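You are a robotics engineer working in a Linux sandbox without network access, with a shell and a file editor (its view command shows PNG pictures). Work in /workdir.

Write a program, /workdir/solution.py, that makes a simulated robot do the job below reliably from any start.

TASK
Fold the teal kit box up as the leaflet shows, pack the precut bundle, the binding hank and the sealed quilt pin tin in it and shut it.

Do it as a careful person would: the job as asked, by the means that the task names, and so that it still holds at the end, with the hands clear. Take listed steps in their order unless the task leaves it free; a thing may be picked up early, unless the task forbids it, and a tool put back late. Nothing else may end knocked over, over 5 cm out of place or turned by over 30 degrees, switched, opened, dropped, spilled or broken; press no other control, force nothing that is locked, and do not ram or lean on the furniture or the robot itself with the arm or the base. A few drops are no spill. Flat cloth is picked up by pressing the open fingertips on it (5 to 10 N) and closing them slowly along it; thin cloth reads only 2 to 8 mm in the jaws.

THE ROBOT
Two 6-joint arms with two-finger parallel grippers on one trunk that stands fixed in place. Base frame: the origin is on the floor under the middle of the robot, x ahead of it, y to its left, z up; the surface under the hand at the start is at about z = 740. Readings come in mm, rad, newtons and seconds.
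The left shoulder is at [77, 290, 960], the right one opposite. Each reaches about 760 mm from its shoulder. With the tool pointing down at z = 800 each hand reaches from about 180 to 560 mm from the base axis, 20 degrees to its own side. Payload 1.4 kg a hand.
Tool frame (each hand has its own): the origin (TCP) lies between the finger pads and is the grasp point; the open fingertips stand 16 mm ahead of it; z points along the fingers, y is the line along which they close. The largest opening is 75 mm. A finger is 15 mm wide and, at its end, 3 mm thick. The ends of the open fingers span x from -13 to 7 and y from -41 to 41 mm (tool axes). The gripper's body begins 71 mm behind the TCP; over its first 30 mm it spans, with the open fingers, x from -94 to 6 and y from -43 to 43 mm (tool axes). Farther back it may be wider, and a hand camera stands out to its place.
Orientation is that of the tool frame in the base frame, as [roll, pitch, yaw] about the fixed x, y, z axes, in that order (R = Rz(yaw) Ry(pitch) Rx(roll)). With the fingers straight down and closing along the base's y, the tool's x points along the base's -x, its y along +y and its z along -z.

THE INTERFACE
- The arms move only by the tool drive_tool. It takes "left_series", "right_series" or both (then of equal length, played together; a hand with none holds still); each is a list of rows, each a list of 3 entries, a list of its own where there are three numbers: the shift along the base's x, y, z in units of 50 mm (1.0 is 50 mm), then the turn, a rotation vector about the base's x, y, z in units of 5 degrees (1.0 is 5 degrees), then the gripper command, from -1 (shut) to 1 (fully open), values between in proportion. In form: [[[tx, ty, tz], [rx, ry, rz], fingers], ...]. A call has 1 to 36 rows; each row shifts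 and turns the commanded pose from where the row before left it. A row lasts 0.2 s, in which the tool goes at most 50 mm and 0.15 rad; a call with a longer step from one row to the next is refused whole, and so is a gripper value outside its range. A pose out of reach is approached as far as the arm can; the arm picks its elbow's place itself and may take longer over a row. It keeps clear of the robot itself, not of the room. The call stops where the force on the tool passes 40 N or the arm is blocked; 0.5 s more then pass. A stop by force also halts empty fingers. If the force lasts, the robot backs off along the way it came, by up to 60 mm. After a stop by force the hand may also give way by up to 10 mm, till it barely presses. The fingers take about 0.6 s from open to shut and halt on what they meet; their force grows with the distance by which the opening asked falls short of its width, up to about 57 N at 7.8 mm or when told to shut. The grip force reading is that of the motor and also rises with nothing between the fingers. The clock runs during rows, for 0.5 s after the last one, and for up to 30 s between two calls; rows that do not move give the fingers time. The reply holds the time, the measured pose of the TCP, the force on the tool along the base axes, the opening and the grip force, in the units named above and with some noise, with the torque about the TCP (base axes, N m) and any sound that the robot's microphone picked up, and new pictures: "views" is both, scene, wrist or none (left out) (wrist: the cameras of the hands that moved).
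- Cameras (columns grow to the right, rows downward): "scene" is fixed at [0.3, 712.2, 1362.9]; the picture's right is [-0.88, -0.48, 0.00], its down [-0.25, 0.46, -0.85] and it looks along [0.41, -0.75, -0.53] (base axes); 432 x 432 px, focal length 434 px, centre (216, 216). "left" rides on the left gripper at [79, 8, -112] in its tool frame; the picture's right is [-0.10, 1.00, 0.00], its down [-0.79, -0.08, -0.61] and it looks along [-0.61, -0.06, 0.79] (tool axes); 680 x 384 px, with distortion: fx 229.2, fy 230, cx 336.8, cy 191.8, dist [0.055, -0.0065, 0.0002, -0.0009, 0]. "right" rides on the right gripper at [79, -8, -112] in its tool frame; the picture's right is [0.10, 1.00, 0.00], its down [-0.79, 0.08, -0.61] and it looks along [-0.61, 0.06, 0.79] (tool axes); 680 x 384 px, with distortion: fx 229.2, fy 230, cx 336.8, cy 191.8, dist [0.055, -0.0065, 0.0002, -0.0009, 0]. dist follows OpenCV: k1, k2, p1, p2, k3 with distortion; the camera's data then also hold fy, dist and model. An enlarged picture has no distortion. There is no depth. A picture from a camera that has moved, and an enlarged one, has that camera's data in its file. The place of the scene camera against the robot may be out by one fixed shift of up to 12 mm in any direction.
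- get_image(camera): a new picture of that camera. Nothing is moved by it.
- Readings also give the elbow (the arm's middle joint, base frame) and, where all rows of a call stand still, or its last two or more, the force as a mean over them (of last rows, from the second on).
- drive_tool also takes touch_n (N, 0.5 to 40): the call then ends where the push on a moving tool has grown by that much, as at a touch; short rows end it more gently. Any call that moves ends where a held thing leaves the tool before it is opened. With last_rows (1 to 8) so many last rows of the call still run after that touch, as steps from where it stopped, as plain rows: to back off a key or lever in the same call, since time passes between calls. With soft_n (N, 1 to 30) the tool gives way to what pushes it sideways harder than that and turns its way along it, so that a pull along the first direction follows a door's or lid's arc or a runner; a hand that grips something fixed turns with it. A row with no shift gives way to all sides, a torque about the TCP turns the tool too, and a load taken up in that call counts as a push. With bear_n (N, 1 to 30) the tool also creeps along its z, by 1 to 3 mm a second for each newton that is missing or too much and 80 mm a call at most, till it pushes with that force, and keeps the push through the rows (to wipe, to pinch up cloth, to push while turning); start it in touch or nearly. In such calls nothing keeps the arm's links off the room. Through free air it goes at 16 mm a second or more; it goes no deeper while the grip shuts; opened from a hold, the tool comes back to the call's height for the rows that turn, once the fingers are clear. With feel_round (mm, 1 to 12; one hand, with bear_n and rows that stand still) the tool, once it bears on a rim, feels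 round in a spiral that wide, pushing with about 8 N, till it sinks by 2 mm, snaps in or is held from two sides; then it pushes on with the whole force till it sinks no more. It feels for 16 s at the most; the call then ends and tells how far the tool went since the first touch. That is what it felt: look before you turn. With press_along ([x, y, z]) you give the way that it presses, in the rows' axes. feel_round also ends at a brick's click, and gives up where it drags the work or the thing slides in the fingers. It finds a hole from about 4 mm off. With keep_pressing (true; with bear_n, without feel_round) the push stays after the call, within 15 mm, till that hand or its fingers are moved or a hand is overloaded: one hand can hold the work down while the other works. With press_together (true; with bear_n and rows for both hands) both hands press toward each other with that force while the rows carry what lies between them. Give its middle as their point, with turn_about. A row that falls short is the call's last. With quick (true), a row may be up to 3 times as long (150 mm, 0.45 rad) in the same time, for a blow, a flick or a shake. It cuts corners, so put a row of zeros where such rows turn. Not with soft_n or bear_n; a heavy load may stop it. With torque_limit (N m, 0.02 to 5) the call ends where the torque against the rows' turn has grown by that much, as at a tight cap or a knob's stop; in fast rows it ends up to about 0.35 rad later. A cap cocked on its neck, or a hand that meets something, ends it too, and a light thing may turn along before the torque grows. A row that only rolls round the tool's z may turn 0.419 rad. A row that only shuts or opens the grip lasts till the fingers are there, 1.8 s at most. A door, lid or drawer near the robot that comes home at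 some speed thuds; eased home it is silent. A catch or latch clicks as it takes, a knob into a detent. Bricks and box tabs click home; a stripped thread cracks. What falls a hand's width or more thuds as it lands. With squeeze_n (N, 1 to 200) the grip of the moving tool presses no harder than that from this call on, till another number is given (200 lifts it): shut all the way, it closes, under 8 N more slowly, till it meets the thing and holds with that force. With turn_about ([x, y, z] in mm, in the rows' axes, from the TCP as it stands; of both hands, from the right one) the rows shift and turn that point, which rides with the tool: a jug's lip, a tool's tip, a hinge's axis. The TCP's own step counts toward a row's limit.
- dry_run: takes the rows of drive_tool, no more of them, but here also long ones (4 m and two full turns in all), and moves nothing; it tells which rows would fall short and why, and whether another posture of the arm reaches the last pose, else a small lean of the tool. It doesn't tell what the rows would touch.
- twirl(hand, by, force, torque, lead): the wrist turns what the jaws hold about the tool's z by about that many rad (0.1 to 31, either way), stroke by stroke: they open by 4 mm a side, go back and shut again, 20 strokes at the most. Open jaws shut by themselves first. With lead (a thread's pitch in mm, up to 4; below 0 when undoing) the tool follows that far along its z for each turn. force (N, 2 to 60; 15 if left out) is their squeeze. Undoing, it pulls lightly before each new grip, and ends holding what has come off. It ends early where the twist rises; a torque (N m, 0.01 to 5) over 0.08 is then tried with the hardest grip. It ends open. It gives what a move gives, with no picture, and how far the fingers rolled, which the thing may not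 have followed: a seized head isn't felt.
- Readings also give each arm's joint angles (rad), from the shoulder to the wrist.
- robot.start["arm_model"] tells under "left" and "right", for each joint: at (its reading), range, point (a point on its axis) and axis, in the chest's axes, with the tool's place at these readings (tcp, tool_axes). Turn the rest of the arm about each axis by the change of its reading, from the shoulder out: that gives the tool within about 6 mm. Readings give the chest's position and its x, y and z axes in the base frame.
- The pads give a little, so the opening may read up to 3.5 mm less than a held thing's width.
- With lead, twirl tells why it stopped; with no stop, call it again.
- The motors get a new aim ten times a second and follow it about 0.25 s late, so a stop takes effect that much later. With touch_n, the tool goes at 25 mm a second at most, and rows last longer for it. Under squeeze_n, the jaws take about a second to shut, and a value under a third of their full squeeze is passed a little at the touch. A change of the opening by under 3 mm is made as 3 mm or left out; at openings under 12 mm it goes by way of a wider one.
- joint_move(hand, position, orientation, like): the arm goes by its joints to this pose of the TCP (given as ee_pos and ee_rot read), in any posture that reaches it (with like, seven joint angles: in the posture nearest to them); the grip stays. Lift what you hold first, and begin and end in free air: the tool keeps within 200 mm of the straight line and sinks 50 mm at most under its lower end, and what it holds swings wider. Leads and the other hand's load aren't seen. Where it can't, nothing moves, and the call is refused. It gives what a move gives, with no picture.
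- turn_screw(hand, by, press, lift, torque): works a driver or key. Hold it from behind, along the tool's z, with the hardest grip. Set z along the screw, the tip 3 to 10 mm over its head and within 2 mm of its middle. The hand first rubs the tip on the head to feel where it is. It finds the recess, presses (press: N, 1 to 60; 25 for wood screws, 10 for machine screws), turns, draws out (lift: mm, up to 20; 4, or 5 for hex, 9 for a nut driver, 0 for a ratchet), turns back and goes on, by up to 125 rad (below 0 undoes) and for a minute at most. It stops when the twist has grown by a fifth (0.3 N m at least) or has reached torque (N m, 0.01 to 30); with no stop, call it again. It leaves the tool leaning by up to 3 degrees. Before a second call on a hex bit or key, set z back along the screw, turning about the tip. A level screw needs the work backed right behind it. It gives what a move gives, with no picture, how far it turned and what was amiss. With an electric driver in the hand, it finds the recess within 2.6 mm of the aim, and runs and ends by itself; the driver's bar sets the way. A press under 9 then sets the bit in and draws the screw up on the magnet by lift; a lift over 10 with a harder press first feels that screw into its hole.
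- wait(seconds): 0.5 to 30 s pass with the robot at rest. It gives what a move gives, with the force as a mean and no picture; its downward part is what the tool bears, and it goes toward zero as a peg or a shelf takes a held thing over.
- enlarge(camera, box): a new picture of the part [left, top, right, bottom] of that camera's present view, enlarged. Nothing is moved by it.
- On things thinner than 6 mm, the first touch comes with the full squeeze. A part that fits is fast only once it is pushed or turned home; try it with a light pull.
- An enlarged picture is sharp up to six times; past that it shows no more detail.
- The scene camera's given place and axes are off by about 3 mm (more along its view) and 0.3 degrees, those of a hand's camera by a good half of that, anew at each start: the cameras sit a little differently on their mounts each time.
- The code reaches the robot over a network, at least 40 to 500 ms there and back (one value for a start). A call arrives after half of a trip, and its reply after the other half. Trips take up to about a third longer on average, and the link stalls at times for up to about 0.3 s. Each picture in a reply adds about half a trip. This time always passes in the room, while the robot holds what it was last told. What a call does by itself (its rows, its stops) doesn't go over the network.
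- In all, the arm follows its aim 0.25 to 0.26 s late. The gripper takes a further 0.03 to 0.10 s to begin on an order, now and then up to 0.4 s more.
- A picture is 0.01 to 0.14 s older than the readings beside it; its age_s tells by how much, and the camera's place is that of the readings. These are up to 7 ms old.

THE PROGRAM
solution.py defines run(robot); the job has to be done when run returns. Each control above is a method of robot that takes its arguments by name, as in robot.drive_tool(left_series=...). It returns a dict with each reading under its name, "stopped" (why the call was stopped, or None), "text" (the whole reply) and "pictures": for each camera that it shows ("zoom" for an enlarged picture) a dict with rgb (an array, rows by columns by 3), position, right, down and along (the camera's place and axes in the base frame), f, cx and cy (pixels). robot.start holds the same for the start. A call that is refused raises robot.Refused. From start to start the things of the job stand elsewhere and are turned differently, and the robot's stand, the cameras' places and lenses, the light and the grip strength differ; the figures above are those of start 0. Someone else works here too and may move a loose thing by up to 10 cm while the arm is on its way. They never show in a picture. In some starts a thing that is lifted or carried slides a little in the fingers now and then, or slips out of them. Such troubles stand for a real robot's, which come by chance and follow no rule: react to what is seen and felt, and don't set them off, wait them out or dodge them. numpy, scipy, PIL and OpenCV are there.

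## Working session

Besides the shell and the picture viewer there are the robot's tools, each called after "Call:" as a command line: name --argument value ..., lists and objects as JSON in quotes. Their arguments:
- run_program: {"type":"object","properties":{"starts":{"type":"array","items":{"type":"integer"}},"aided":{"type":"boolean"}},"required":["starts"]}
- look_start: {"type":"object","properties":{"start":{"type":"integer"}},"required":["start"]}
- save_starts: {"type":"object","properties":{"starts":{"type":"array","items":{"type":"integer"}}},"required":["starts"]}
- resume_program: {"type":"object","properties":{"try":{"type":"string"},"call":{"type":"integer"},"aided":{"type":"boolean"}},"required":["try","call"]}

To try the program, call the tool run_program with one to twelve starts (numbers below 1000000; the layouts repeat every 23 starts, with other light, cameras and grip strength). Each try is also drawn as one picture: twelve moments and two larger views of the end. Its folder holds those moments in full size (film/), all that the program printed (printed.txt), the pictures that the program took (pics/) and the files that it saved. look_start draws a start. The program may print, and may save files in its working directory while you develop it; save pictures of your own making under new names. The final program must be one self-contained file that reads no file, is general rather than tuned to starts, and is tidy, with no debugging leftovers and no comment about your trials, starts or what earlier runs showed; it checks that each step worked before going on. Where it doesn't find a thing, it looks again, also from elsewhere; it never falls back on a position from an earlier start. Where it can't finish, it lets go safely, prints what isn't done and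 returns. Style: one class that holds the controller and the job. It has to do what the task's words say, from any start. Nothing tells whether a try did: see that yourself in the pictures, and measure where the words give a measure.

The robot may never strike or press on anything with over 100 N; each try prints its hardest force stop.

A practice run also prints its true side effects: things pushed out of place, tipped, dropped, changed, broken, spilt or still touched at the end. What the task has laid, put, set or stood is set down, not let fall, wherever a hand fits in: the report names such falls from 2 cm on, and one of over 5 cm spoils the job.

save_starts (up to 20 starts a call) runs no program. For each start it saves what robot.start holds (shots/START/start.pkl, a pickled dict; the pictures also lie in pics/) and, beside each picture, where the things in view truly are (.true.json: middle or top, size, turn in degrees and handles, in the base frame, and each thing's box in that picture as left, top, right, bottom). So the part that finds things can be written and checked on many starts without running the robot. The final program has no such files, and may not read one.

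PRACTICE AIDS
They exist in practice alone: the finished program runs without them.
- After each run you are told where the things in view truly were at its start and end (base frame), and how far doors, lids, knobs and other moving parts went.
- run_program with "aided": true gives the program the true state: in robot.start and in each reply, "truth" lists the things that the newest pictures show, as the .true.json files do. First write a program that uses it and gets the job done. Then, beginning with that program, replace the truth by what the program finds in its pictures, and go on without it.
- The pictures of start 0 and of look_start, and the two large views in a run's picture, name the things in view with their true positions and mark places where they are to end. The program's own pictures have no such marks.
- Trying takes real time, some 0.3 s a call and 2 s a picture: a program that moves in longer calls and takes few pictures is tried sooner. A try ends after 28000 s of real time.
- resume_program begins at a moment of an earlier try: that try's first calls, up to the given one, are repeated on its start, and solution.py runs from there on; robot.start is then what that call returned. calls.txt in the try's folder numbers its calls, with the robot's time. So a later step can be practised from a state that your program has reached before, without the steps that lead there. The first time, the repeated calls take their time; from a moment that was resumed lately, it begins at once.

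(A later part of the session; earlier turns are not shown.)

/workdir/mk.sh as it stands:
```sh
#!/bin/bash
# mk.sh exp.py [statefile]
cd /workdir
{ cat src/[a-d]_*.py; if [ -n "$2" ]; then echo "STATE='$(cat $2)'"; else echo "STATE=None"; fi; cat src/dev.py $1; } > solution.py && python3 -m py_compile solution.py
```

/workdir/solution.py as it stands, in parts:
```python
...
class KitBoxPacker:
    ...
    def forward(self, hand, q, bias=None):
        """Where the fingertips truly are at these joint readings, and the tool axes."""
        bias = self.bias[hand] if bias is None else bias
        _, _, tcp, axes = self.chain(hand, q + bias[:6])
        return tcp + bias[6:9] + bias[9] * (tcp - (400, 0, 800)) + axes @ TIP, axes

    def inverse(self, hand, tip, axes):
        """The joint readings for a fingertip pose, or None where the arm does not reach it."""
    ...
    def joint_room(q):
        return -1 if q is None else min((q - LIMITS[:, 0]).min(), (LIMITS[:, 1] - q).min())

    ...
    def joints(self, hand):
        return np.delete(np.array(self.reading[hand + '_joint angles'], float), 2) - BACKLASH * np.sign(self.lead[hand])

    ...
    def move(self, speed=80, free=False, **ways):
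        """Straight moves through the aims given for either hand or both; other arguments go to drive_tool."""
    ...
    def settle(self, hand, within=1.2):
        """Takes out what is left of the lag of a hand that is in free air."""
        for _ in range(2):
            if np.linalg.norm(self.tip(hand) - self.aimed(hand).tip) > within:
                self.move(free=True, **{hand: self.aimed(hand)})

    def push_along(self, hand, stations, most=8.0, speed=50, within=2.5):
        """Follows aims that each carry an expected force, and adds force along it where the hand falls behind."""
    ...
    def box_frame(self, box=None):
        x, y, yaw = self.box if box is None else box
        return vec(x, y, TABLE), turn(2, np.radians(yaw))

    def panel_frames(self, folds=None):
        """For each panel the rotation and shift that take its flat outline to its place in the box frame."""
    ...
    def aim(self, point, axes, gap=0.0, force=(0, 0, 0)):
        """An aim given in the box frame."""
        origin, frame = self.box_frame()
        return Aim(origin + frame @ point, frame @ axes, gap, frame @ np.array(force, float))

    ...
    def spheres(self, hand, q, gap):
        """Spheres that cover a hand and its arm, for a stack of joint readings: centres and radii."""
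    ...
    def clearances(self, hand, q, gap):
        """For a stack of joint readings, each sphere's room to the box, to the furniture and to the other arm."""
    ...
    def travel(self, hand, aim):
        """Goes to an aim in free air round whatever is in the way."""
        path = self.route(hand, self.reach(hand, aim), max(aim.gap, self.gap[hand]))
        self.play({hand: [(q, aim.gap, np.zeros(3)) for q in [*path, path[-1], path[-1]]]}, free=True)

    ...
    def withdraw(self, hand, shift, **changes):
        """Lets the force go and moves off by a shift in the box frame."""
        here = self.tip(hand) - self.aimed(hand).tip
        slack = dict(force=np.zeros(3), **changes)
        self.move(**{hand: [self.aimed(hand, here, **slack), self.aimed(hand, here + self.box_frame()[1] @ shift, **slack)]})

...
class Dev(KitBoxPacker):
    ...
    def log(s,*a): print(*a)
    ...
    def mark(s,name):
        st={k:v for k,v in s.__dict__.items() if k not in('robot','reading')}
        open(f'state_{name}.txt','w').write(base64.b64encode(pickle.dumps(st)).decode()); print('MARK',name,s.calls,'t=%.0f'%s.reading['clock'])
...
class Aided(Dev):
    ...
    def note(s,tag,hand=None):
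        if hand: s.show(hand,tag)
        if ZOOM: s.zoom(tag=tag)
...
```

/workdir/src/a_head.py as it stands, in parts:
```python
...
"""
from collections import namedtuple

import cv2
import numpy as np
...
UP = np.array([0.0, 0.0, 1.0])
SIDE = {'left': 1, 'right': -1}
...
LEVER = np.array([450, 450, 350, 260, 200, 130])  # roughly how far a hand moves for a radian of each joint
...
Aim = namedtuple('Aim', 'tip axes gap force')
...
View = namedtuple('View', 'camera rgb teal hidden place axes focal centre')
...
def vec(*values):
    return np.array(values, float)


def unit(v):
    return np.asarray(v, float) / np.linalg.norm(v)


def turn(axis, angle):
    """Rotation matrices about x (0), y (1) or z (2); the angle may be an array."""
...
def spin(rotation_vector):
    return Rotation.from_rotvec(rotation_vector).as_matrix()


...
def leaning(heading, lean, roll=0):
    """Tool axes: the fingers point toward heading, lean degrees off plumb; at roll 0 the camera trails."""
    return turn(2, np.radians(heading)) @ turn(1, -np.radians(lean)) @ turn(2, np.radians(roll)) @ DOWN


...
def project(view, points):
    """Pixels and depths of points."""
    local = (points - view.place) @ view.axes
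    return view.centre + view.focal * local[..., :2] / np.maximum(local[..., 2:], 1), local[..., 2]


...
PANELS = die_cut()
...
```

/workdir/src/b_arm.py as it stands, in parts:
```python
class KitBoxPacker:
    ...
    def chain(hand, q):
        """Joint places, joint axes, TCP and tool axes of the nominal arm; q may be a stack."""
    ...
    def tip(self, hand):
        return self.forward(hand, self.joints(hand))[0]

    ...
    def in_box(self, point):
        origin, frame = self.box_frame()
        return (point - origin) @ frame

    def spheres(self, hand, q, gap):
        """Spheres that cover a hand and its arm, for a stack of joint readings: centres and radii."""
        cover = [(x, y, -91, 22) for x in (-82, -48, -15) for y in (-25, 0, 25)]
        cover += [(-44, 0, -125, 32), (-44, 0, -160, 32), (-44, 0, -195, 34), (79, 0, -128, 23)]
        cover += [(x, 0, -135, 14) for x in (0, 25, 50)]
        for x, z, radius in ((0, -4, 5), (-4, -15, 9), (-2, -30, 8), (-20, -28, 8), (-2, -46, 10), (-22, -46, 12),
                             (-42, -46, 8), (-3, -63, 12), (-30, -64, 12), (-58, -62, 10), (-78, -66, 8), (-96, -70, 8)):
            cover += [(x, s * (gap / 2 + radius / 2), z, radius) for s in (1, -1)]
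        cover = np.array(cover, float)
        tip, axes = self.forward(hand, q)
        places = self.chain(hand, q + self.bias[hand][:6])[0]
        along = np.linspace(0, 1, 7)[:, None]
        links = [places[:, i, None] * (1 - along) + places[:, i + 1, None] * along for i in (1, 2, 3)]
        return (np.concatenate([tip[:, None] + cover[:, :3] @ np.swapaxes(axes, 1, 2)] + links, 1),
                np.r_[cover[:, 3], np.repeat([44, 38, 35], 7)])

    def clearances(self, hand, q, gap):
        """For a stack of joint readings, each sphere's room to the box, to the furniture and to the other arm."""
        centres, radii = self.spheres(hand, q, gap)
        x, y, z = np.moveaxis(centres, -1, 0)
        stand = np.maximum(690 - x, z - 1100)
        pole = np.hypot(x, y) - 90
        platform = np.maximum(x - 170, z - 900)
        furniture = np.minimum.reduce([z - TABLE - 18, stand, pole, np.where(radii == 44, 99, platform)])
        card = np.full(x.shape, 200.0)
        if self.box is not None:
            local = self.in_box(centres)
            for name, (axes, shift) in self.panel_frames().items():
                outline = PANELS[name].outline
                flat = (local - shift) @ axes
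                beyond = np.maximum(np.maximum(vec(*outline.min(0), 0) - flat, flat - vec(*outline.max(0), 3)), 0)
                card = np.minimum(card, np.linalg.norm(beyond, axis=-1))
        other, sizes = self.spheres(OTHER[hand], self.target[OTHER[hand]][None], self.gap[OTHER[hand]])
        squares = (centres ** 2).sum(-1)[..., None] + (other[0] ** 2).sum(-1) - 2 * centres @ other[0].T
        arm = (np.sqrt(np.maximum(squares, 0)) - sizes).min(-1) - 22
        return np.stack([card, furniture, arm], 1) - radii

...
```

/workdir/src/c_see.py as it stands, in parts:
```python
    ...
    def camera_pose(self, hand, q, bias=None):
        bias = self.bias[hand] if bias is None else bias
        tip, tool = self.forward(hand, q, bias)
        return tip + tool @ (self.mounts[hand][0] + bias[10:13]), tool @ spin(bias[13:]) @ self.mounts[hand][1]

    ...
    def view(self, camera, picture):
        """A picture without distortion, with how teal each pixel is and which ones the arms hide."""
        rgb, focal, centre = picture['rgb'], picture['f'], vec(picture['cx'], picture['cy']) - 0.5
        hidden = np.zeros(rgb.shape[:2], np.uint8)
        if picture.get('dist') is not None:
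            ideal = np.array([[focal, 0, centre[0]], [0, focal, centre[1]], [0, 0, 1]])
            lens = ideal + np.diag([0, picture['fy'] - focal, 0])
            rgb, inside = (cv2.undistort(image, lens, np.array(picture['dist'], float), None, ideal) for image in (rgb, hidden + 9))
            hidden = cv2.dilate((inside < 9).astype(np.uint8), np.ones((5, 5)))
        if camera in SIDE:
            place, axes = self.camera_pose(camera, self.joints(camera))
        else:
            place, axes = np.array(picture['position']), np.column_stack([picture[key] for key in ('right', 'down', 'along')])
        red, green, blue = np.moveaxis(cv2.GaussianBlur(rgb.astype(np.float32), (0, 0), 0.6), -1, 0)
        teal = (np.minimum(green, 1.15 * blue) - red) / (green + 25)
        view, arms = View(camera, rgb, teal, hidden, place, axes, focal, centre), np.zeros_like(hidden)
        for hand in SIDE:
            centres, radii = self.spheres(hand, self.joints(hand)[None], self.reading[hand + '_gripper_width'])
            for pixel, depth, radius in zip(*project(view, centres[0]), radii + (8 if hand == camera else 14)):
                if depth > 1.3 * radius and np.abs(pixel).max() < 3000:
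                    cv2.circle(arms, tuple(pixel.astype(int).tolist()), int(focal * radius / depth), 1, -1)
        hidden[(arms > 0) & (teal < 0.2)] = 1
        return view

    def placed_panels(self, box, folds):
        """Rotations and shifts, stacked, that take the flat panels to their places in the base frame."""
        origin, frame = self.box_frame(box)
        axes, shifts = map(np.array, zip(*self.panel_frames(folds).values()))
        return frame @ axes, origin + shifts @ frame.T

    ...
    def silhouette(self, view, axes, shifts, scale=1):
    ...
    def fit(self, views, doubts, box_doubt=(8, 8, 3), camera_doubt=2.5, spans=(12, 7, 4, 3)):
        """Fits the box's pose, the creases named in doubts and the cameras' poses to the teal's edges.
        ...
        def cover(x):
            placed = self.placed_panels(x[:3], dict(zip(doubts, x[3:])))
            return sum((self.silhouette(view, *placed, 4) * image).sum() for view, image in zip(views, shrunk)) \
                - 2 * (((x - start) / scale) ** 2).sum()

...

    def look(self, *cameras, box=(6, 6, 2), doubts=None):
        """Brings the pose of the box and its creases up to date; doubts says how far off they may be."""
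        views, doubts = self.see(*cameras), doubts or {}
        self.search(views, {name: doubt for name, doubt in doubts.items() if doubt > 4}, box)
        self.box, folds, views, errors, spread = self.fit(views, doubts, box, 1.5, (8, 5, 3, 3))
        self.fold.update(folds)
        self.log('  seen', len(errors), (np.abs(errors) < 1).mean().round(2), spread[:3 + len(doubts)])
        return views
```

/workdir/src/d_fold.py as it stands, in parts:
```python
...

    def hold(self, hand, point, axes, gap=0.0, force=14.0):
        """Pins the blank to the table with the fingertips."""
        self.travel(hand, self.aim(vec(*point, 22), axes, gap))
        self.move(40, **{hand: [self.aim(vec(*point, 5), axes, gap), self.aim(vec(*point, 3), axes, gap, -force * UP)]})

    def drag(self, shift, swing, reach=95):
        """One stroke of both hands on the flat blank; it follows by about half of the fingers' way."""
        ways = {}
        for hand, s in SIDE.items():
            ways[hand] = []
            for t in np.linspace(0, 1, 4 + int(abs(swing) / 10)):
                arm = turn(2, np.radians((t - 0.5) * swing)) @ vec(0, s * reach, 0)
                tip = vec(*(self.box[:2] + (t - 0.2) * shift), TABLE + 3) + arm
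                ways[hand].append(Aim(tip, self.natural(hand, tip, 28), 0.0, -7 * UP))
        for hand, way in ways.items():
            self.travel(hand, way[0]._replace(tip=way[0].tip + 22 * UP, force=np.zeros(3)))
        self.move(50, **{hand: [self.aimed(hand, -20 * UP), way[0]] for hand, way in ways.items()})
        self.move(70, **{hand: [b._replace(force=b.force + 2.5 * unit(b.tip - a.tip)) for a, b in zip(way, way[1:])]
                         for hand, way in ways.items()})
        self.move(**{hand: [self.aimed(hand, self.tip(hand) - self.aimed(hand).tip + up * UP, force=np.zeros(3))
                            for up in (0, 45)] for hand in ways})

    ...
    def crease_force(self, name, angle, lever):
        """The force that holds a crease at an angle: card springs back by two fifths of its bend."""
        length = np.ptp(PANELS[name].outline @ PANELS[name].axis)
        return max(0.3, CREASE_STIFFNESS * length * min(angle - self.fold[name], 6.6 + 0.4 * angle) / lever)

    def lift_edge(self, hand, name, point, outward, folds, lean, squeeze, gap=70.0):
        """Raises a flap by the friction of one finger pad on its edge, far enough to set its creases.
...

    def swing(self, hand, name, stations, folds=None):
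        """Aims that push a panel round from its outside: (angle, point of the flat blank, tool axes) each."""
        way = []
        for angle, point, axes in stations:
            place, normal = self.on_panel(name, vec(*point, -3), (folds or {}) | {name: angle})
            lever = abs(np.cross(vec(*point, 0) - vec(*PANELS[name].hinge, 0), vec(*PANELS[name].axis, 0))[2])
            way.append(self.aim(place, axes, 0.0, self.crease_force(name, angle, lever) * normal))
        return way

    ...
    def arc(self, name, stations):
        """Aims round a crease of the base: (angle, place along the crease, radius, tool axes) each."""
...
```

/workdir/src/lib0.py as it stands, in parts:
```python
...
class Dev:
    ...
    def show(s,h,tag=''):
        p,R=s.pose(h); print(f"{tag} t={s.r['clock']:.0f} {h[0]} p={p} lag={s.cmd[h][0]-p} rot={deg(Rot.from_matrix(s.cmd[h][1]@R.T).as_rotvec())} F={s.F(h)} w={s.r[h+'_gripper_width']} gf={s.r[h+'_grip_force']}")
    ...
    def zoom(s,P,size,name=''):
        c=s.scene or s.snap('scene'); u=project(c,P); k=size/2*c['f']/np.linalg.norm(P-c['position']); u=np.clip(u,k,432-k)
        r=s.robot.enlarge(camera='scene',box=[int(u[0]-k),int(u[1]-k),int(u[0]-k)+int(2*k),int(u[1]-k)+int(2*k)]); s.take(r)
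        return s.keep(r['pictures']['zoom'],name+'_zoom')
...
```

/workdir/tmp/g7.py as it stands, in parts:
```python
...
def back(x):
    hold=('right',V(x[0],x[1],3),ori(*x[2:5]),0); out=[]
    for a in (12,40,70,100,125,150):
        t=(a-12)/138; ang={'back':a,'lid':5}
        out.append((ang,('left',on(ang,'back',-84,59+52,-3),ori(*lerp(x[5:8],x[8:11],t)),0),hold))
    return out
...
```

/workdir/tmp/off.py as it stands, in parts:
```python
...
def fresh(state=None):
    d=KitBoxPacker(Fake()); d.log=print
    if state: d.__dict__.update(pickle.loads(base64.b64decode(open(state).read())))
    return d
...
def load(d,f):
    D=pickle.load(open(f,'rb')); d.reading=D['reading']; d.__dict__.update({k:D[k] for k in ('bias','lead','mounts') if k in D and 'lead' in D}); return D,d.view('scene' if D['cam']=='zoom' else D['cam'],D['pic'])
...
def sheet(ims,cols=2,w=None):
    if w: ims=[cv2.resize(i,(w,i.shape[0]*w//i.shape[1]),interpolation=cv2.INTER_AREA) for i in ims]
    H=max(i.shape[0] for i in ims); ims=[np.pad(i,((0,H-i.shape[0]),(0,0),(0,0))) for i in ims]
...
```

View /workdir/tmp/a.png

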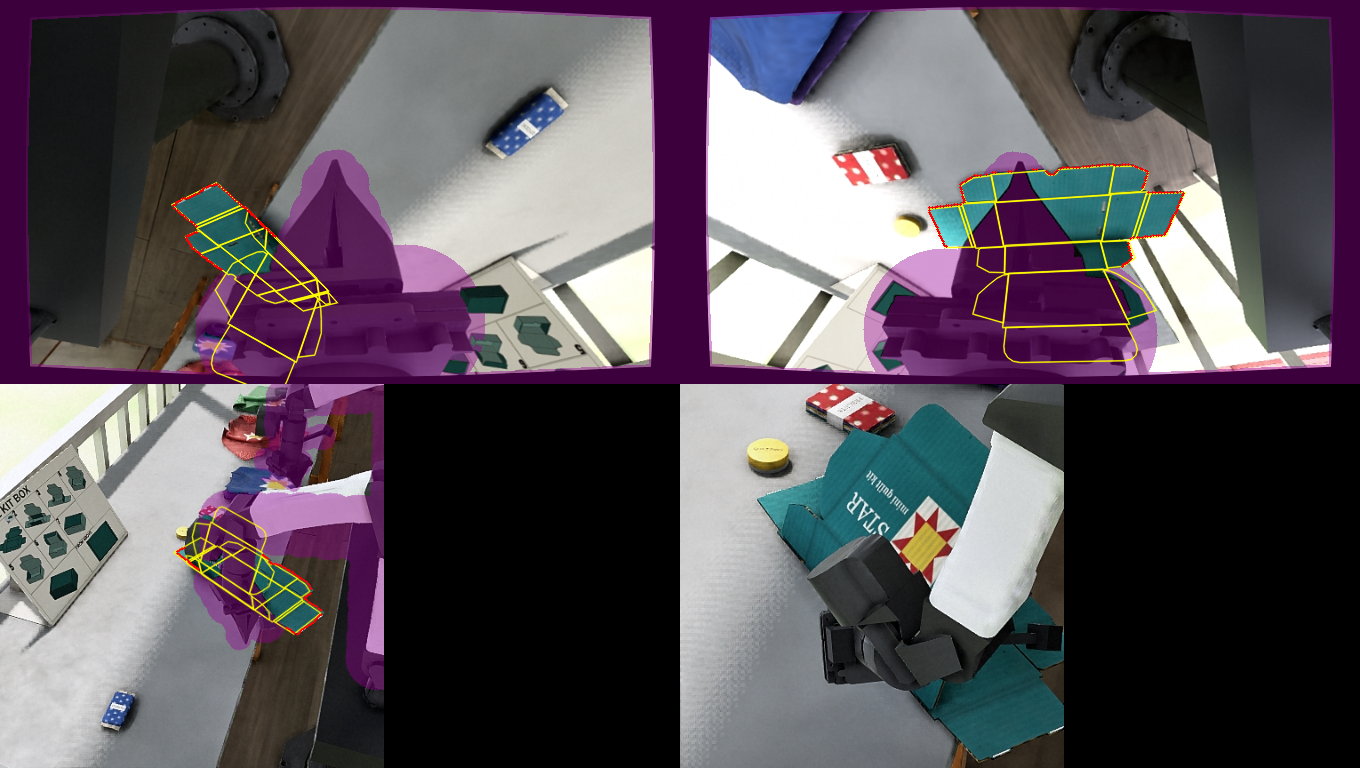

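```bash
cd /workdir
python3 - <<'E'
s=open('src/c_see.py').read()
a=s.index("        view, arms = View(camera"); b=s.index("    def placed_panels(")
s=s[:a]+'''        view = View(camera, rgb, teal, hidden, place, axes, focal, centre)
        hidden[self.arms_in(view, {hand: self.joints(hand) for hand in SIDE}) & (teal < 0.2)] = 1
        return view

    def arms_in(self, view, postures):
        arms = np.zeros(view.teal.shape, np.uint8)
        for hand, q in postures.items():
            centres, radii = self.spheres(hand, q[None], self.gap[hand])
            for pixel, depth, radius in zip(*project(view, centres[0]), radii + (6 if hand == view.camera else 14)):
                if depth > 1.3 * radius and np.abs(pixel).max() < 3000:
                    cv2.circle(arms, tuple(pixel.astype(int).tolist()), int(view.focal * radius / depth), 1, -1)
        return arms > 0

'''+s[b:]
a=s.index("    def look(")
s=s[:a]+'''    def viewpoints(self, hand, point, count):
        """Postures of an arm, picked at random, in which its camera has a point in view ahead of the fingers."""
        options = []
        for _ in range(150 * count):
            heading, dip, roll, far = self.random.uniform((-180, 28, -110, 230), (180, 85, 110, 400))
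            sight = leaning(heading, 90 - dip, roll)
            axes = sight @ turn(1, np.radians(18))
            q = self.inverse(hand, point - far * sight[:, 2] - axes @ self.mounts[hand][0], axes)
            if self.joint_room(q) > 0.12 and self.clearances(hand, q[None], self.gap[hand]).min() > 30:
                options.append(q)
            if len(options) == count:
                break
        return options

    def take_stand(self, hand, doubts, box_doubt, earlier):
        """Moves a hand to where its picture will tell most about the box, beyond what earlier views tell."""
        placed = self.placed_panels(self.box, {})
        middles = [axes[:, :2] @ panel.outline.mean(0) + shift
                   for (name, panel), axes, shift in zip(PANELS.items(), *placed) if name == 'base' or name in doubts]

        def imagined(q):
            view = View(hand, None, np.zeros((340, 620)), None, *self.camera_pose(hand, q), 229, vec(310, 170))
            return view._replace(teal=self.silhouette(view, *placed).astype(np.float32),
                                 hidden=self.arms_in(view, self.target | {hand: q}).astype(np.uint8))

        def cost(q):
            spread = self.fit(earlier + [imagined(q)], doubts, box_doubt, 1.5, (4,))[-1]
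            return np.log(spread ** 2 + 1).sum() + np.linalg.norm((q - self.target[hand]) * LEVER) / 800

        for q in sorted(self.viewpoints(hand, np.mean(middles, 0), 24), key=cost)[:3]:
            with suppress(Setback):
                self.travel(hand, Aim(*self.forward(hand, q), self.gap[hand], np.zeros(3)))
                return [imagined(q)]
        return []

    def inspect(self, *hands, box=(8, 8, 4), doubts=None):
        """Looks at the box with free hands, from well chosen places."""
        earlier = []
        for hand in hands:
            earlier += self.take_stand(hand, doubts or {}, box, earlier)
        return self.look(*hands, box=box, doubts=doubts)

'''+s[a:]
open('src/c_see.py','w').write(s)
s=open('src/a_head.py').read()
s=s.replace("from collections import namedtuple\n","from collections import namedtuple\nfrom contextlib import suppress\n")
open('src/a_head.py','w').write(s)
s=open('src/d_fold.py').read()
a=s.index("    def swing(")
s=s[:a]+'''    def arc(self, name, table, angles, inward=0.0):
        """Aims that push a panel round its crease with shut fingers.

        The table's rows give, by angle: the place along the crease, the radius and the tool's heading, lean and roll.
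        """
        panel, table, way = PANELS[name], np.array(table, float), []
        parent, shift = self.panel_frames()[panel.parent]
        hinge, axis = vec(*panel.hinge, 1.5), vec(*panel.axis, 0)
        for angle in angles:
            _, along, radius, *tool = (np.interp(angle, table[:, 0], column) for column in table.T)
            outward, normal = (spin(axis * np.radians(angle)) @ way for way in (np.cross(UP, axis), UP))
            force = self.crease_force(name, angle, radius) * (normal - inward * outward)
            way.append(self.aim(shift + parent @ (hinge + along * axis + radius * outward), leaning(*tool), 0.0, parent @ force))
        return way

    def get_under(self, hand, first, offset):
        """Slides the shut fingers along the table from an offset in the box frame to the first aim of a stroke."""
        offset, first = self.box_frame()[1] @ offset, first._replace(force=np.zeros(3))
        self.travel(hand, first._replace(tip=first.tip + 1.5 * offset + 25 * UP))
        self.move(50, free=True, **{hand: first._replace(tip=first.tip + offset + 2 * UP)})
        self.settle(hand)
        self.move(40, **{hand: first._replace(force=-unit(offset))})

    def go_back(self, hand, way):
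        self.move(100, **{hand: [aim._replace(force=np.zeros(3)) for aim in way[::-1]]})

    # ---------------------------------------------------------------- the folds

    def fold_back_wall(self, angle=150):
        self.hold('right', (-60, -28), leaning(100, 57, 90), force=7)
        if self.fold['back'] < 14:
            table = (1, -106, 130, 0, 60, 90), (50, -106, 124, -10, 60, 90)
            way = self.arc('back', table, np.linspace(1, 50, 6), -0.2)
            self.get_under('left', way[0], (-42, 0, 0))
            self.note('under', 'left')
            self.push_along('left', way[1:], within=6)
            self.note('part', 'left')
            self.go_back('left', way[2:])
            self.withdraw('left', (-60, 20, 0))
            self.fold['back'] = 20
            self.inspect('left', doubts={'back': 8, 'lid': 8, 'left wing': 8})
            self.mark('d')
        table = ((10, -84, 64, -20, 60, 90), (50, -76, 58, -25, 60, 90), (90, -70, 52, -25, 52, 90),
                 (120, -70, 50, -25, 36, 90), (160, -70, 48, -25, 22, 90))
        way = self.arc('back', table, np.linspace(self.fold['back'] - 10, angle - 6, 13), 0.35)
        self.get_under('left', way[0], (-50, 25, 0))
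        self.note('under', 'left')
        self.push_along('left', way[1:7], within=5)
        self.note('part', 'left')
        self.push_along('left', way[7:11], within=5)
        self.note('part', 'left')
        self.push_along('left', way[11:])
        self.note('over', 'left')
        self.go_back('left', way[4:])
        self.withdraw('left', (-50, 30, 20))
        self.fold['back'] = 83
        self.note('free')
'''
s=s.replace("outward, normal = (spin(axis * np.radians(angle)) @ way for way in (np.cross(UP, axis), UP))","outward, normal = np.array([np.cross(UP, axis), UP]) @ spin(axis * np.radians(angle)).T")
open('src/d_fold.py','w').write(s)
E
cat > src/e1.py <<'E'
def run(robot):
    d=Aided(robot); d.fold['back']=0; d.fold['tuck']=0
    d.lift_edge('left', 'tuck', (-50, 283), (0, 1), {'back': 18, 'lid': 34, 'tuck': 3}, (0.5, 0), 1.8)
    d.inspect('left',doubts={'back':3,'lid':8,'tuck':3}); d.withdraw('right',(0,0,20)); d.mark('c')
    d.fold_back_wall()
    d.inspect('left',doubts={'back':10,'lid':12,'tuck':3,'left wing':8}); d.mark('e')
E
./mk.sh src/e1.py runs/028_start19/state_b.txt; time python3 dry.py -v
```

```text
    lift_edge 790 left 7 [-53. 255.  48.] room 0.61 [ 29.  22. 195.]
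    lift_edge 792 left 4 [-53. 255.  16.] room 0.62 [  6.  -9. 196.]
    lift_edge 793 left 2 [-53. 254.   8.] room 0.65 [  4. -17. 194.]
    lift_edge 795 left 2 [-53. 246.   8.] room 0.67 [ -2. -17. 186.]
    lift_edge 798 left 2 [-53. 246.   8.] room 0.69 [ -2. -17. 186.]
    lift_edge 809 left 15 [-53. 179. 150.] room 0.64 [ -2. -17. 181.]
    lift_edge 811 left 9 [-53. 256. 101.] room 0.51 [ 82.  55. 181.]
    withdraw 453 left 3 [-53. 281. 116.] room 0.32 [ 82.  46. 220.]
    take_stand 715 left 6 [-28. 162.  88.] room 0.36 [ 80.  55. 145.]
    withdraw 453 right 4 [-60.  -9.  23.] room 0.36 [ -5. -20. 136.]
mark c
    hold 739 right 6 [-60. -28.  22.] room 0.32 [14. -1. 95.]
    hold 740 right 5 [-60. -28.   3.] room 0.35 [ -5. -20. 157.]
    get_under 833 left 29 [-169.  189.   29.] room 0.50 [ 39.   5. 186.]
    get_under 834 left 4 [-148.  189.    6.] room 0.53 [ 10. -18. 183.]
    get_under 836 left 6 [-106.  189.    4.] room 0.58 [ -9. -20. 164.]
    push_along 319 left 6 [-106.  178.   46.] room 0.64 [ -2. -12. 164.]
    push_along 319 left 6 [-106.  155.   82.] room 0.64 [ 41.  29. 163.]
    push_along 319 left 3 [-106.  139.   96.] room 0.61 [ 76.  55. 159.]
    go_back 839 left 7 [-106.  178.   46.] room 0.61 [ 34.  23. 159.]
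    withdraw 453 left 5 [-166.  198.   46.] room 0.59 [ 34.  23. 166.]
    take_stand 715 left 15 [-138.  128.  118.] room 0.51 [ 20.  24. 149.]
mark d
    get_under 833 left 14 [-159.  160.   38.] room 0.53 [ 19.  14. 154.]
    get_under 834 left 4 [-134.  147.   15.] room 0.58 [  3.  -9. 162.]
    get_under 836 left 7 [-84. 122.  13.] room 0.63 [-16. -11. 123.]
    push_along 319 left 4 [-80. 110.  34.] room 0.70 [-14.  -5. 114.]
    push_along 319 left 4 [-75.  92.  48.] room 0.70 [-19.  15. 100.]
    push_along 319 left 4 [-72.  71.  54.] room 0.74 [-6. 27. 83.]
    push_along 319 left 4 [-70.  51.  52.] room 0.80 [13. 30. 63.]
    push_along 319 left 3 [-70.  33.  44.] room 0.86 [31. 23. 44.]
    push_along 319 left 2 [-70.  20.  30.] room 0.99 [25. 10. 25.]
    go_back 839 left 11 [-75.  92.  48.] room 0.72 [-12.  10.  25.]
    withdraw 453 left 5 [-125.  122.   68.] room 0.62 [-12.  25. 100.]
    take_stand 715 left 25 [-91.  10. 166.] room 0.69 [17. 51. 49.]
mark e
dry ok
real	0m1.794s
user	0m1.753s
sys	0m0.104s
```

```bash
cd /workdir && sed -i 's/self.clearances(hand, q\[None\], self.gap\[hand\]).min() > 30:/self.clearances(hand, q[None], self.gap[hand]).min() > 50:/' src/c_see.py && ./mk.sh src/e1.py runs/028_start19/state_b.txt; python3 dry.py
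```

```text
mark c
mark d
mark e
dry ok
```

Call:
resume_program --try "028_start19" --call 92 --aided true

```text
start 19: the program ran to its end; ended at 282 s after 55 calls; force stops 0; side effects: kit box is still touched; picture: runs/033_start19/film.png
truly, at the start (base frame, mm): teal kit box middle [463.0, -45.0, 741.0], turned -81.0 degrees; precut bundle middle [567.0, -341.0, 749.0], turned 65.0 degrees; teal kit box inside top [466.0, -44.0, 743.0], turned -81.0 degrees; binding hank middle [555.0, 411.0, 748.0], turned -178.0 degrees; sealed quilt pin tin middle [630.0, -224.0, 748.0], turned -167.0 degrees; teal kit box left front ear middle [357.0, 61.0, 741.0], turned to -0.0 degrees (shut 90.0, open 0.0); teal kit box left wall top middle [437.0, 113.0, 741.0], turned to 0.0 degrees (shut 90.0, open 0.0); teal kit box left inner wall middle [432.0, 144.0, 741.0], turned to 0.0 degrees (shut 90.0, open 0.0); teal kit box left outer wall middle [442.0, 81.0, 741.0], turned to -0.0 degrees (shut 90.0, open 0.0); teal kit box right front ear middle [396.0, -178.0, 741.0], turned to -0.0 degrees (shut 90.0, open 0.0); teal kit box front wall middle [376.0, -59.0, 741.0], turned to 0.0 degrees (shut 90.0, open 0.0); teal kit box left back ear middle [529.0, 88.0, 741.0], turned to 0.0 degrees (shut 90.0, open 0.0); teal kit box right outer wall middle [483.0, -171.0, 741.0], turned to -0.0 degrees (shut 90.0, open 0.0); teal kit box right wall top middle [488.0, -203.0, 741.0], turned to 0.0 degrees (shut 90.0, open 0.0); teal kit box right inner wall middle [493.0, -234.0, 741.0], turned to 0.0 degrees (shut 90.0, open 0.0); teal kit box back wall middle [550.0, -31.0, 741.0], turned to -0.0 degrees (shut 90.0, open 0.0)
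truly, at the end (base frame, mm): teal kit box middle [416.0, -41.0, 741.0], turned -56.0 degrees; precut bundle middle [567.0, -341.0, 749.0], turned 65.0 degrees; teal kit box inside top [420.0, -39.0, 743.0], turned -56.0 degrees; binding hank middle [555.0, 411.0, 748.0], turned -178.0 degrees; sealed quilt pin tin middle [630.0, -224.0, 748.0], turned -167.0 degrees; teal kit box front wall middle [343.0, -90.0, 742.0], turned to 1.3 degrees (shut 90.0, open 0.0); teal kit box left front ear middle [277.0, 11.0, 742.0], turned to 0.0 degrees (shut 90.0, open 0.0); teal kit box left outer wall middle [345.0, 65.0, 741.0], turned to -0.0 degrees (shut 90.0, open 0.0); teal kit box left wall top middle [327.0, 92.0, 742.0], turned to 0.1 degrees (shut 90.0, open 0.0); teal kit box back wall middle [490.0, 8.0, 743.0], turned to 2.9 degrees (shut 90.0, open 0.0); teal kit box left back ear middle [421.0, 108.0, 743.0], turned to 1.2 degrees (shut 90.0, open 0.0); teal kit box left inner wall middle [310.0, 118.0, 742.0], turned to 0.1 degrees (shut 90.0, open 0.0); teal kit box right front ear middle [412.0, -190.0, 742.0], turned to 0.0 degrees (shut 90.0, open 0.0); teal kit box right outer wall middle [487.0, -147.0, 742.0], turned to 0.1 degrees (shut 90.0, open 0.0); teal kit box right back ear middle [556.0, -93.0, 743.0], turned to 0.0 degrees (shut 90.0, open 0.0); teal kit box right wall top middle [505.0, -174.0, 742.0], turned to -0.0 degrees (shut 90.0, open 0.0)
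truly, parts that move: teal kit box left front ear turns from 90 (shut) to 0 (open) degrees: -0 at the start, -0 to -0 on the way, 0 at the end; teal kit box left wall top turns from 90 (shut) to 0 (open) degrees: 0 at the start, 0 to 0.1 on the way, 0.1 at the end; teal kit box left inner wall turns from 90 (shut) to 0 (open) degrees: 0 at the start, 0 to 0.1 on the way, 0.1 at the end; teal kit box left outer wall turns from 90 (shut) to 0 (open) degrees: -0 at the start, -0 to 0.2 on the way, -0 at the end; teal kit box right front ear turns from 90 (shut) to 0 (open) degrees: -0 at the start, -0 to -0 on the way, 0 at the end; teal kit box front wall turns from 90 (shut) to 0 (open) degrees: 0 at the start, 0 to 5.8 on the way, 1.3 at the end; teal kit box left back ear turns from 90 (shut) to 0 (open) degrees: 0 at the start, 0 to 1.3 on the way, 1.2 at the end; teal kit box right outer wall turns from 90 (shut) to 0 (open) degrees: -0 at the start, -0 to 0.1 on the way, 0.1 at the end
  seen 159 0.83 [2.2 1.5 0.3]
look [423.8 -18.1 -38.7] [ 4.8 -1.1  0.3] 
down l p=[-53.5 253.1   9.5] err=[-0.7 -1.4  1.2] F=[ 0.  0. -4.] w=69.6
in l p=[-54.6 243.3   9. ] err=[-1.8 -3.2  0.7] F=[-0. -6. -3.] w=70.3
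edge l p=[-51.  243.6   9.6] err=[3.6 0.3 0.6] F=[ 0.  -1.8 -1.5] w=70.0
up l p=[-52.3 179.1 146.4] err=[ 2.3  3.2 -4.1] F=[-0.  -1.5 -1. ] w=70.3
 [419. -17. -39.] 0 back=16 lid=35 tuck=4
  seen 197 0.95 [2.  1.6 0.3 0.7 1.  1.9]
look [425.8 -17.3 -38.2] [ 6.8 -0.3  0.8] back=0/0 lid=9/9 tuck=0/1
MARK c 106 t=211
under l p=[-104.8  192.7    6.3] err=[1.2 3.7 2.5] F=[1. 0. 0.] w=0.0
under [419. -23. -43.] 0 back=2 lid=12 tuck=1 lw=1
part l p=[-104.2  143.6   97. ] err=[1.8 4.9 0.5] F=[-0.  -1.7  2.2] w=0.0
part [420. -23. -44.] 6 front=6 back=21 lid=27 tuck=1 lw=27
  seen 250 0.92 [2.4 1.6 0.3 0.9 1.  0.8]
look [428.  -24.1 -43.5] [ 8.  -0.1  0.5] back=4/5 lid=15/13 lw=10/10
MARK d 120 t=241
under l p=[-83.  136.8   2.9] err=[ 1.  14.2  8.1] F=[ 0.9 -0.4  0. ] w=0.0
under [419. -31. -49.] 0 front=1 back=8 lid=14 tuck=1 lw=19
part l p=[-75.4  78.6  47.9] err=[-2.2 -0.2 -5.1] F=[-0.  -0.3  0. ] w=0.0
part [416. -41. -56.] 0 front=1 back=3 lid=10 tuck=1? lbe=1 lw=14
part l p=[-72.3  34.6  41.2] err=[-2.3 -0.1 -4.1] F=[ 0.  -0.4 -0.4] w=0.0
part [416. -41. -56.] 0 front=1 back=3 lid=10 tuck=1? lbe=1 lw=14
over l p=[-71.   19.3  27.5] err=[-1.  -0.2 -2.7] F=[-0.  -0.2 -0.6] w=0.0
over [416. -41. -56.] 0 front=1 back=3 lid=10 tuck=1? lbe=1 lw=14
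free [416. -41. -56.] 0 front=1 back=3 lid=10 tuck=1? lbe=1 lw=14
  seen 155 0.65 [2.4 2.3 0.4 2.7 3.6 2.6 3.6]
look [428.3 -39.9 -54.4] [12.3  1.1  1.6] back=26/3 lid=-23/10 tuck=2/1 lw=1/14
MARK e 147 t=282
```

```bash
cd /workdir && python3 - <<'E'
s=open('src/d_fold.py').read()
a=s.index("    def hold("); b=s.index("    def drag(")
s=s[:a]+'''    def hold(self, hand, point, axes, gap=0.0, force=14.0):
        """Pins the blank to the table with the fingertips, pushing partly along the fingers to spare the wrist."""
        push = force * (0.35 * axes[:, 2] * (1, 1, 0) - UP)
        self.travel(hand, self.aim(vec(*point, 22), axes, gap))
        self.move(40, **{hand: [self.aim(vec(*point, 5), axes, gap), self.aim(vec(*point, 3), axes, gap, -4 * UP),
                                self.aim(vec(*point, 3), axes, gap, push)]})

'''+s[b:]
a=s.index("    def fold_back_wall(")
s=s[:a]+'''    def fold_back_wall(self, angle=150):
        if self.fold['back'] < 14:
            self.hold('right', (-20, 5), leaning(95, 28), 70, 15)
            self.show('right', 'hold')
            table = (1, -106, 120, 0, 60, 90), (75, -100, 136, -15, 60, 90)
            way = self.arc('back', table, np.linspace(1, 75, 8), -0.4)
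            self.get_under('left', way[0], (-42, 8, 0))
            self.note('under', 'left')
            self.push_along('left', way[1:], within=8)
            self.note('part', 'left')
            self.go_back('left', way[3:])
            self.withdraw('left', (-60, 20, 0))
            self.fold['back'] = 22
            self.inspect('left', doubts={'back': 8, 'lid': 8, 'left wing': 8})
            self.withdraw('right', (0, 0, 20))
            self.mark('d')
        self.hold('right', (-60, -12), leaning(100, 58, 90), force=9)
        self.show('right', 'hold')
        table = ((10, -84, 64, -20, 60, 90), (50, -76, 58, -25, 60, 90), (90, -70, 52, -25, 52, 90),
                 (120, -70, 50, -25, 36, 90), (160, -70, 48, -25, 22, 90))
        way = self.arc('back', table, np.linspace(self.fold['back'] - 12, angle - 6, 13), 0.4)
        self.get_under('left', way[0], (-50, 25, 0))
        self.note('under', 'left')
        self.push_along('left', way[1:7], within=5)
        self.note('part', 'left')
        self.push_along('left', way[7:11], within=5)
        self.note('part', 'left')
        self.push_along('left', way[11:])
        self.note('over', 'left')
        self.go_back('left', way[4:])
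        self.withdraw('left', (-50, 30, 20))
        self.fold['back'] = 83
        self.note('free')
'''
open('src/d_fold.py','w').write(s)
E
cat > src/e1.py <<'E'
def run(robot):
    d=Aided(robot)
    d.fold_back_wall()
    d.inspect('left',doubts={'back':10,'lid':12,'tuck':3,'left wing':8}); d.mark('e')
E
./mk.sh src/e1.py runs/033_start19/state_c.txt; python3 dry.py
```

```text
mark d
mark e
dry ok
```

Call:
resume_program --try "033_start19" --call 106 --aided true

```text
start 19: the program ran to its end; ended at 299 s after 44 calls; force stops 0; side effects: kit box is still touched; picture: runs/034_start19/film.png
truly, at the start (base frame, mm): teal kit box middle [463.0, -45.0, 741.0], turned -81.0 degrees; precut bundle middle [567.0, -341.0, 749.0], turned 65.0 degrees; teal kit box inside top [466.0, -44.0, 743.0], turned -81.0 degrees; binding hank middle [555.0, 411.0, 748.0], turned -178.0 degrees; sealed quilt pin tin middle [630.0, -224.0, 748.0], turned -167.0 degrees; teal kit box left front ear middle [357.0, 61.0, 741.0], turned to -0.0 degrees (shut 90.0, open 0.0); teal kit box left wall top middle [437.0, 113.0, 741.0], turned to 0.0 degrees (shut 90.0, open 0.0); teal kit box left inner wall middle [432.0, 144.0, 741.0], turned to 0.0 degrees (shut 90.0, open 0.0); teal kit box left outer wall middle [442.0, 81.0, 741.0], turned to -0.0 degrees (shut 90.0, open 0.0); teal kit box right front ear middle [396.0, -178.0, 741.0], turned to -0.0 degrees (shut 90.0, open 0.0); teal kit box front wall middle [376.0, -59.0, 741.0], turned to 0.0 degrees (shut 90.0, open 0.0); teal kit box left back ear middle [529.0, 88.0, 741.0], turned to 0.0 degrees (shut 90.0, open 0.0); teal kit box right outer wall middle [483.0, -171.0, 741.0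], turned to -0.0 degrees (shut 90.0, open 0.0); teal kit box right wall top middle [488.0, -203.0, 741.0], turned to 0.0 degrees (shut 90.0, open 0.0); teal kit box right inner wall middle [493.0, -234.0, 741.0], turned to 0.0 degrees (shut 90.0, open 0.0); teal kit box back wall middle [550.0, -31.0, 741.0], turned to -0.0 degrees (shut 90.0, open 0.0)
truly, at the end (base frame, mm): teal kit box middle [419.0, -23.0, 741.0], turned -47.0 degrees; precut bundle middle [567.0, -341.0, 749.0], turned 65.0 degrees; teal kit box inside top [422.0, -20.0, 743.0], turned -47.0 degrees; binding hank middle [555.0, 411.0, 748.0], turned -178.0 degrees; sealed quilt pin tin middle [630.0, -224.0, 748.0], turned -167.0 degrees; teal kit box left outer wall middle [332.0, 70.0, 742.0], turned to 0.0 degrees (shut 90.0, open 0.0); teal kit box front wall middle [355.0, -83.0, 742.0], turned to 0.3 degrees (shut 90.0, open 0.0); teal kit box left front ear middle [273.0, 6.0, 742.0], turned to 0.0 degrees (shut 90.0, open 0.0); teal kit box back wall middle [469.0, 24.0, 769.0], turned to 70.3 degrees (shut 90.0, open 0.0); teal kit box left wall top middle [309.0, 93.0, 742.0], turned to -0.0 degrees (shut 90.0, open 0.0); teal kit box left back ear middle [386.0, 112.0, 768.0], turned to 0.1 degrees (shut 90.0, open 0.0); teal kit box left inner wall middle [288.0, 117.0, 742.0], turned to -0.0 degrees (shut 90.0, open 0.0); teal kit box left lid wing middle [405.0, 112.0, 855.0], turned to 12.4 degrees (shut 90.0, open 0.0); teal kit box lid middle [482.0, 36.0, 853.0], turned to 11.7 degrees (shut 90.0, open 0.0); teal kit box tuck flap middle [490.0, 44.0, 935.0], turned to 0.8 degrees (shut 90.0, open 0.0); teal kit box right outer wall middle [506.0, -116.0, 742.0], turned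 to 0.0 degrees (shut 90.0, open 0.0)
truly, parts that move: teal kit box left front ear turns from 90 (shut) to 0 (open) degrees: -0 at the start, -0 to -0 on the way, 0 at the end; teal kit box left wall top turns from 90 (shut) to 0 (open) degrees: 0 at the start, 0 to 0 on the way, -0 at the end; teal kit box left inner wall turns from 90 (shut) to 0 (open) degrees: 0 at the start, 0 to 0 on the way, -0 at the end; teal kit box left outer wall turns from 90 (shut) to 0 (open) degrees: -0 at the start, -0 to 0.2 on the way, 0 at the end; teal kit box right front ear turns from 90 (shut) to 0 (open) degrees: -0 at the start, -0 to -0 on the way, 0 at the end; teal kit box front wall turns from 90 (shut) to 0 (open) degrees: 0 at the start, 0 to 0.3 on the way, 0.3 at the end; teal kit box left back ear turns from 90 (shut) to 0 (open) degrees: 0 at the start, 0 to 0.1 on the way, 0.1 at the end; teal kit box right outer wall turns from 90 (shut) to 0 (open) degrees: -0 at the start, -0 to -0 on the way, 0 at the end
hold r p=[-18.4   1.5   7. ] err=[ 1.6 -3.5  4. ] F=[ -0.2   2.5 -15. ] w=70.0
under l p=[-112.   184.9    3.1] err=[-6.   6.  -0.5] F=[ 1.  -0.2  0. ] w=0.0
under [420. -18. -40.] 0 back=2 lid=12 tuck=1 lw=3
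part l p=[-97.9  92.8 141.1] err=[ 2.1 -1.3  8.2] F=[-0.  -1.9  1.4] w=0.0
part [420. -18. -40.] 0 back=61 lid=27 tuck=1 lw=19
  seen 279 0.92 [2.2 1.6 0.3 0.5 0.5 4.9]
look [428.  -18.1 -40. ] [ 8.  -0.1 -0. ] back=26/25 lid=14/14 lw=10/12
MARK d 125 t=256
hold r p=[-56.1 -12.3   4.6] err=[ 3.9 -0.3  1.6] F=[-0.5  2.6 -9. ] w=0.0
under l p=[-85.1 121.3  17.5] err=[-1.8  0.7  0.9] F=[ 0.9 -0.4  0. ] w=0.0
under [420. -20. -44.] 0 back=26 lid=14 tuck=1 lw=19
part l p=[-71.2  68.4  54.3] err=[ 0.5 -0.9  0.1] F=[-0.  -2.4 -0.5] w=0.0
part [419. -23. -47.] 0 back=86 lid=12 tuck=1 lw=12
part l p=[-70.6  35.6  41.1] err=[-0.6  3.3 -2.6] F=[-0.  -3.  -4.1] w=0.0
part [419. -23. -47.] 0 back=129 lid=12 tuck=1 lw=12
  >> ['the right forearm leant on something, up to 7 N']
  >> ['the right forearm leant on something, up to 6 N']
over l p=[-66.   47.   23.8] err=[ 4.  27.5 -6.4] F=[-0.  -1.9 -7.7] w=0.0
over [419. -23. -47.] 0 back=130 lid=11 tuck=1 lw=12
  >> ['the right forearm leant on something, up to 6 N']
free [419. -23. -47.] 0 back=70 lid=12 tuck=1? lw=12
  seen 169 0.93 [2.  2.1 0.3 1.2 1.9 2.3 2.4]
look [428.6 -24.1 -46.2] [ 9.6 -1.1  0.8] back=69/70 lid=13/12 tuck=2/1 lw=13/12
MARK e 150 t=298
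```

```bash
cd /workdir && ls runs/034_start19/*.png | tr '\n' ' '; cat > tmp/t1.py <<'E'
exec(open('/workdir/tmp/off.py').read())
d=fresh('/workdir/runs/034_start19/state_e.txt'); ims=[]
for f in sorted(glob.glob('/workdir/runs/034_start19/p*zoom.pkl'))[-3:-1]:
    D,v=load(d,f); im=v.rgb.copy(); ims.append(im)
    for h in SIDE:
        c,r=d.spheres(h,D['q'][h][None],0); u,dep=project(v,c[0]-(8,0,0))
        if h=='right':
            for a,b,e in zip(u,dep,r):
                if e>20: cv2.circle(im,tuple(a.astype(int).tolist()),int(v.focal*e/b),(255,255,0),1)
            print(d.in_box(d.chain(h,D['q'][h]+d.bias[h][:6])[0]))
ims.append(np.array(Image.open('/workdir/runs/034_start19/film/10_'+sorted(glob.glob('/workdir/runs/034_start19/film/10_*'))[0].split('10_')[-1]).convert('RGB')))
sheet([cv2.resize(i,(480,480)) for i in ims],3)
E
python3 tmp/t1.py
```

```text
runs/034_start19/film.png runs/034_start19/p041_zoom.png runs/034_start19/p042_zoom.png runs/034_start19/p043_left.png runs/034_start19/p044_zoom.png runs/034_start19/p045_zoom.png runs/034_start19/p046_zoom.png runs/034_start19/p047_zoom.png runs/034_start19/p048_zoom.png runs/034_start19/p049_left.png [[ -55.6 -457.1  220. ]
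 [ -55.2 -437.1  220. ]
 [ -51.2 -232.3  386.6]
 [ -51.2 -228.3  134.4]
 [ -49.9 -165.9   94.7]
 [ -49.9 -165.9   94.7]]
[[ -55.6 -457.1  220. ]
 [ -55.2 -437.1  220. ]
 [ -51.2 -232.3  386.6]
 [ -51.2 -228.8  134.4]
 [ -50.  -166.4   94.6]
 [ -50.  -166.4   94.6]]
```

View /workdir/tmp/a.png

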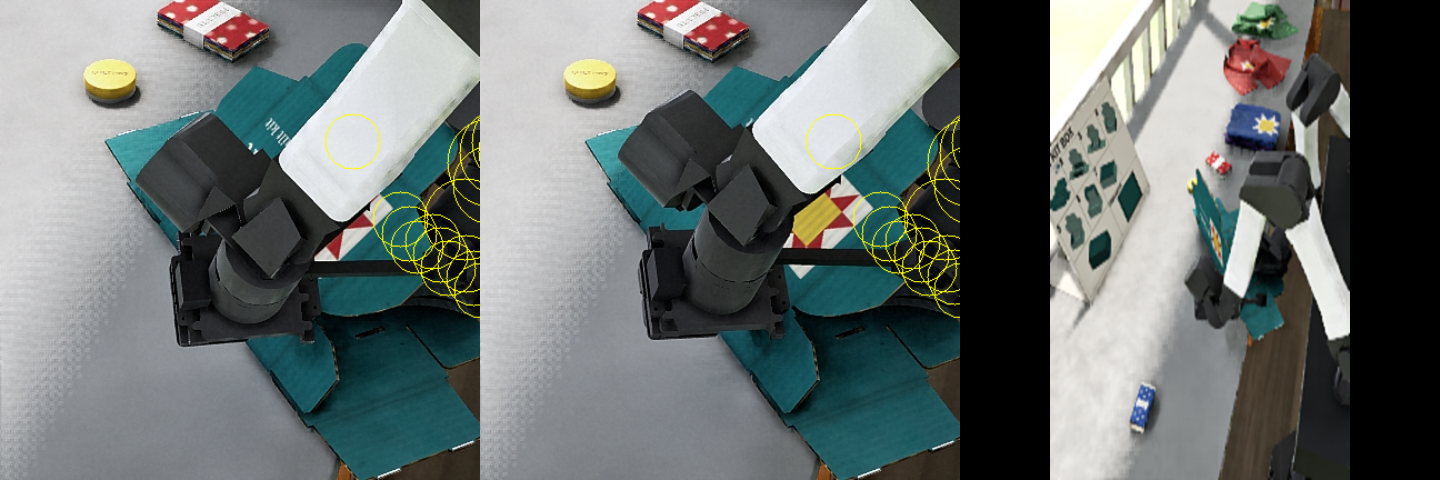

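```bash
cd /workdir && python3 - <<'E'
s=open('src/b_arm.py').read()
old=s[s.index("        places = self.chain(hand, q + self.bias[hand][:6])[0]\n"):s.index("    def clearances(")]
new='''        places, joint_axes = self.chain(hand, q + self.bias[hand][:6])[:2]
        motor = places[:, 4] + 72 * SIDE[hand] * joint_axes[:, 4]
        along = np.linspace(0, 1, 7)[:, None]
        links = [a[:, None] * (1 - part) + b[:, None] * part for a, b, part in (
            (places[:, 1], places[:, 2], along), (places[:, 2], places[:, 3], along),
            (places[:, 3], places[:, 4], along[::3]), (places[:, 3], motor, along[2::2]))]
        return (np.concatenate([tip[:, None] + cover[:, :3] @ np.swapaxes(axes, 1, 2)] + links, 1),
                np.r_[cover[:, 3], np.repeat([44, 38, 35, 40], [7, 7, 3, 3])])

'''
s=s.replace(old,new); open('src/b_arm.py','w').write(s)
E
cat > tmp/t1.py <<'E'
exec(open('/workdir/tmp/off.py').read())
d=fresh('/workdir/runs/034_start19/state_e.txt'); ims=[]
for f in ['034_start19/p046_zoom','034_start19/p042_zoom','032_start19/p044_zoom']:
    D,v=load(d,'/workdir/runs/'+f+'.pkl'); im=v.rgb.copy(); ims.append(im)
    c,r=d.spheres('left',D['q']['left'][None],0); u,dep=project(v,c[0]-(8,0,0))
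    for a,b,e in zip(u,dep,r):
        if e>20: cv2.circle(im,tuple(a.astype(int).tolist()),int(v.focal*e/b),(255,255,0) if e!=40 else (255,0,0),1)
sheet([cv2.resize(i,(450,450)) for i in ims],3)
E
python3 tmp/t1.py
```

```text
(no output)
```

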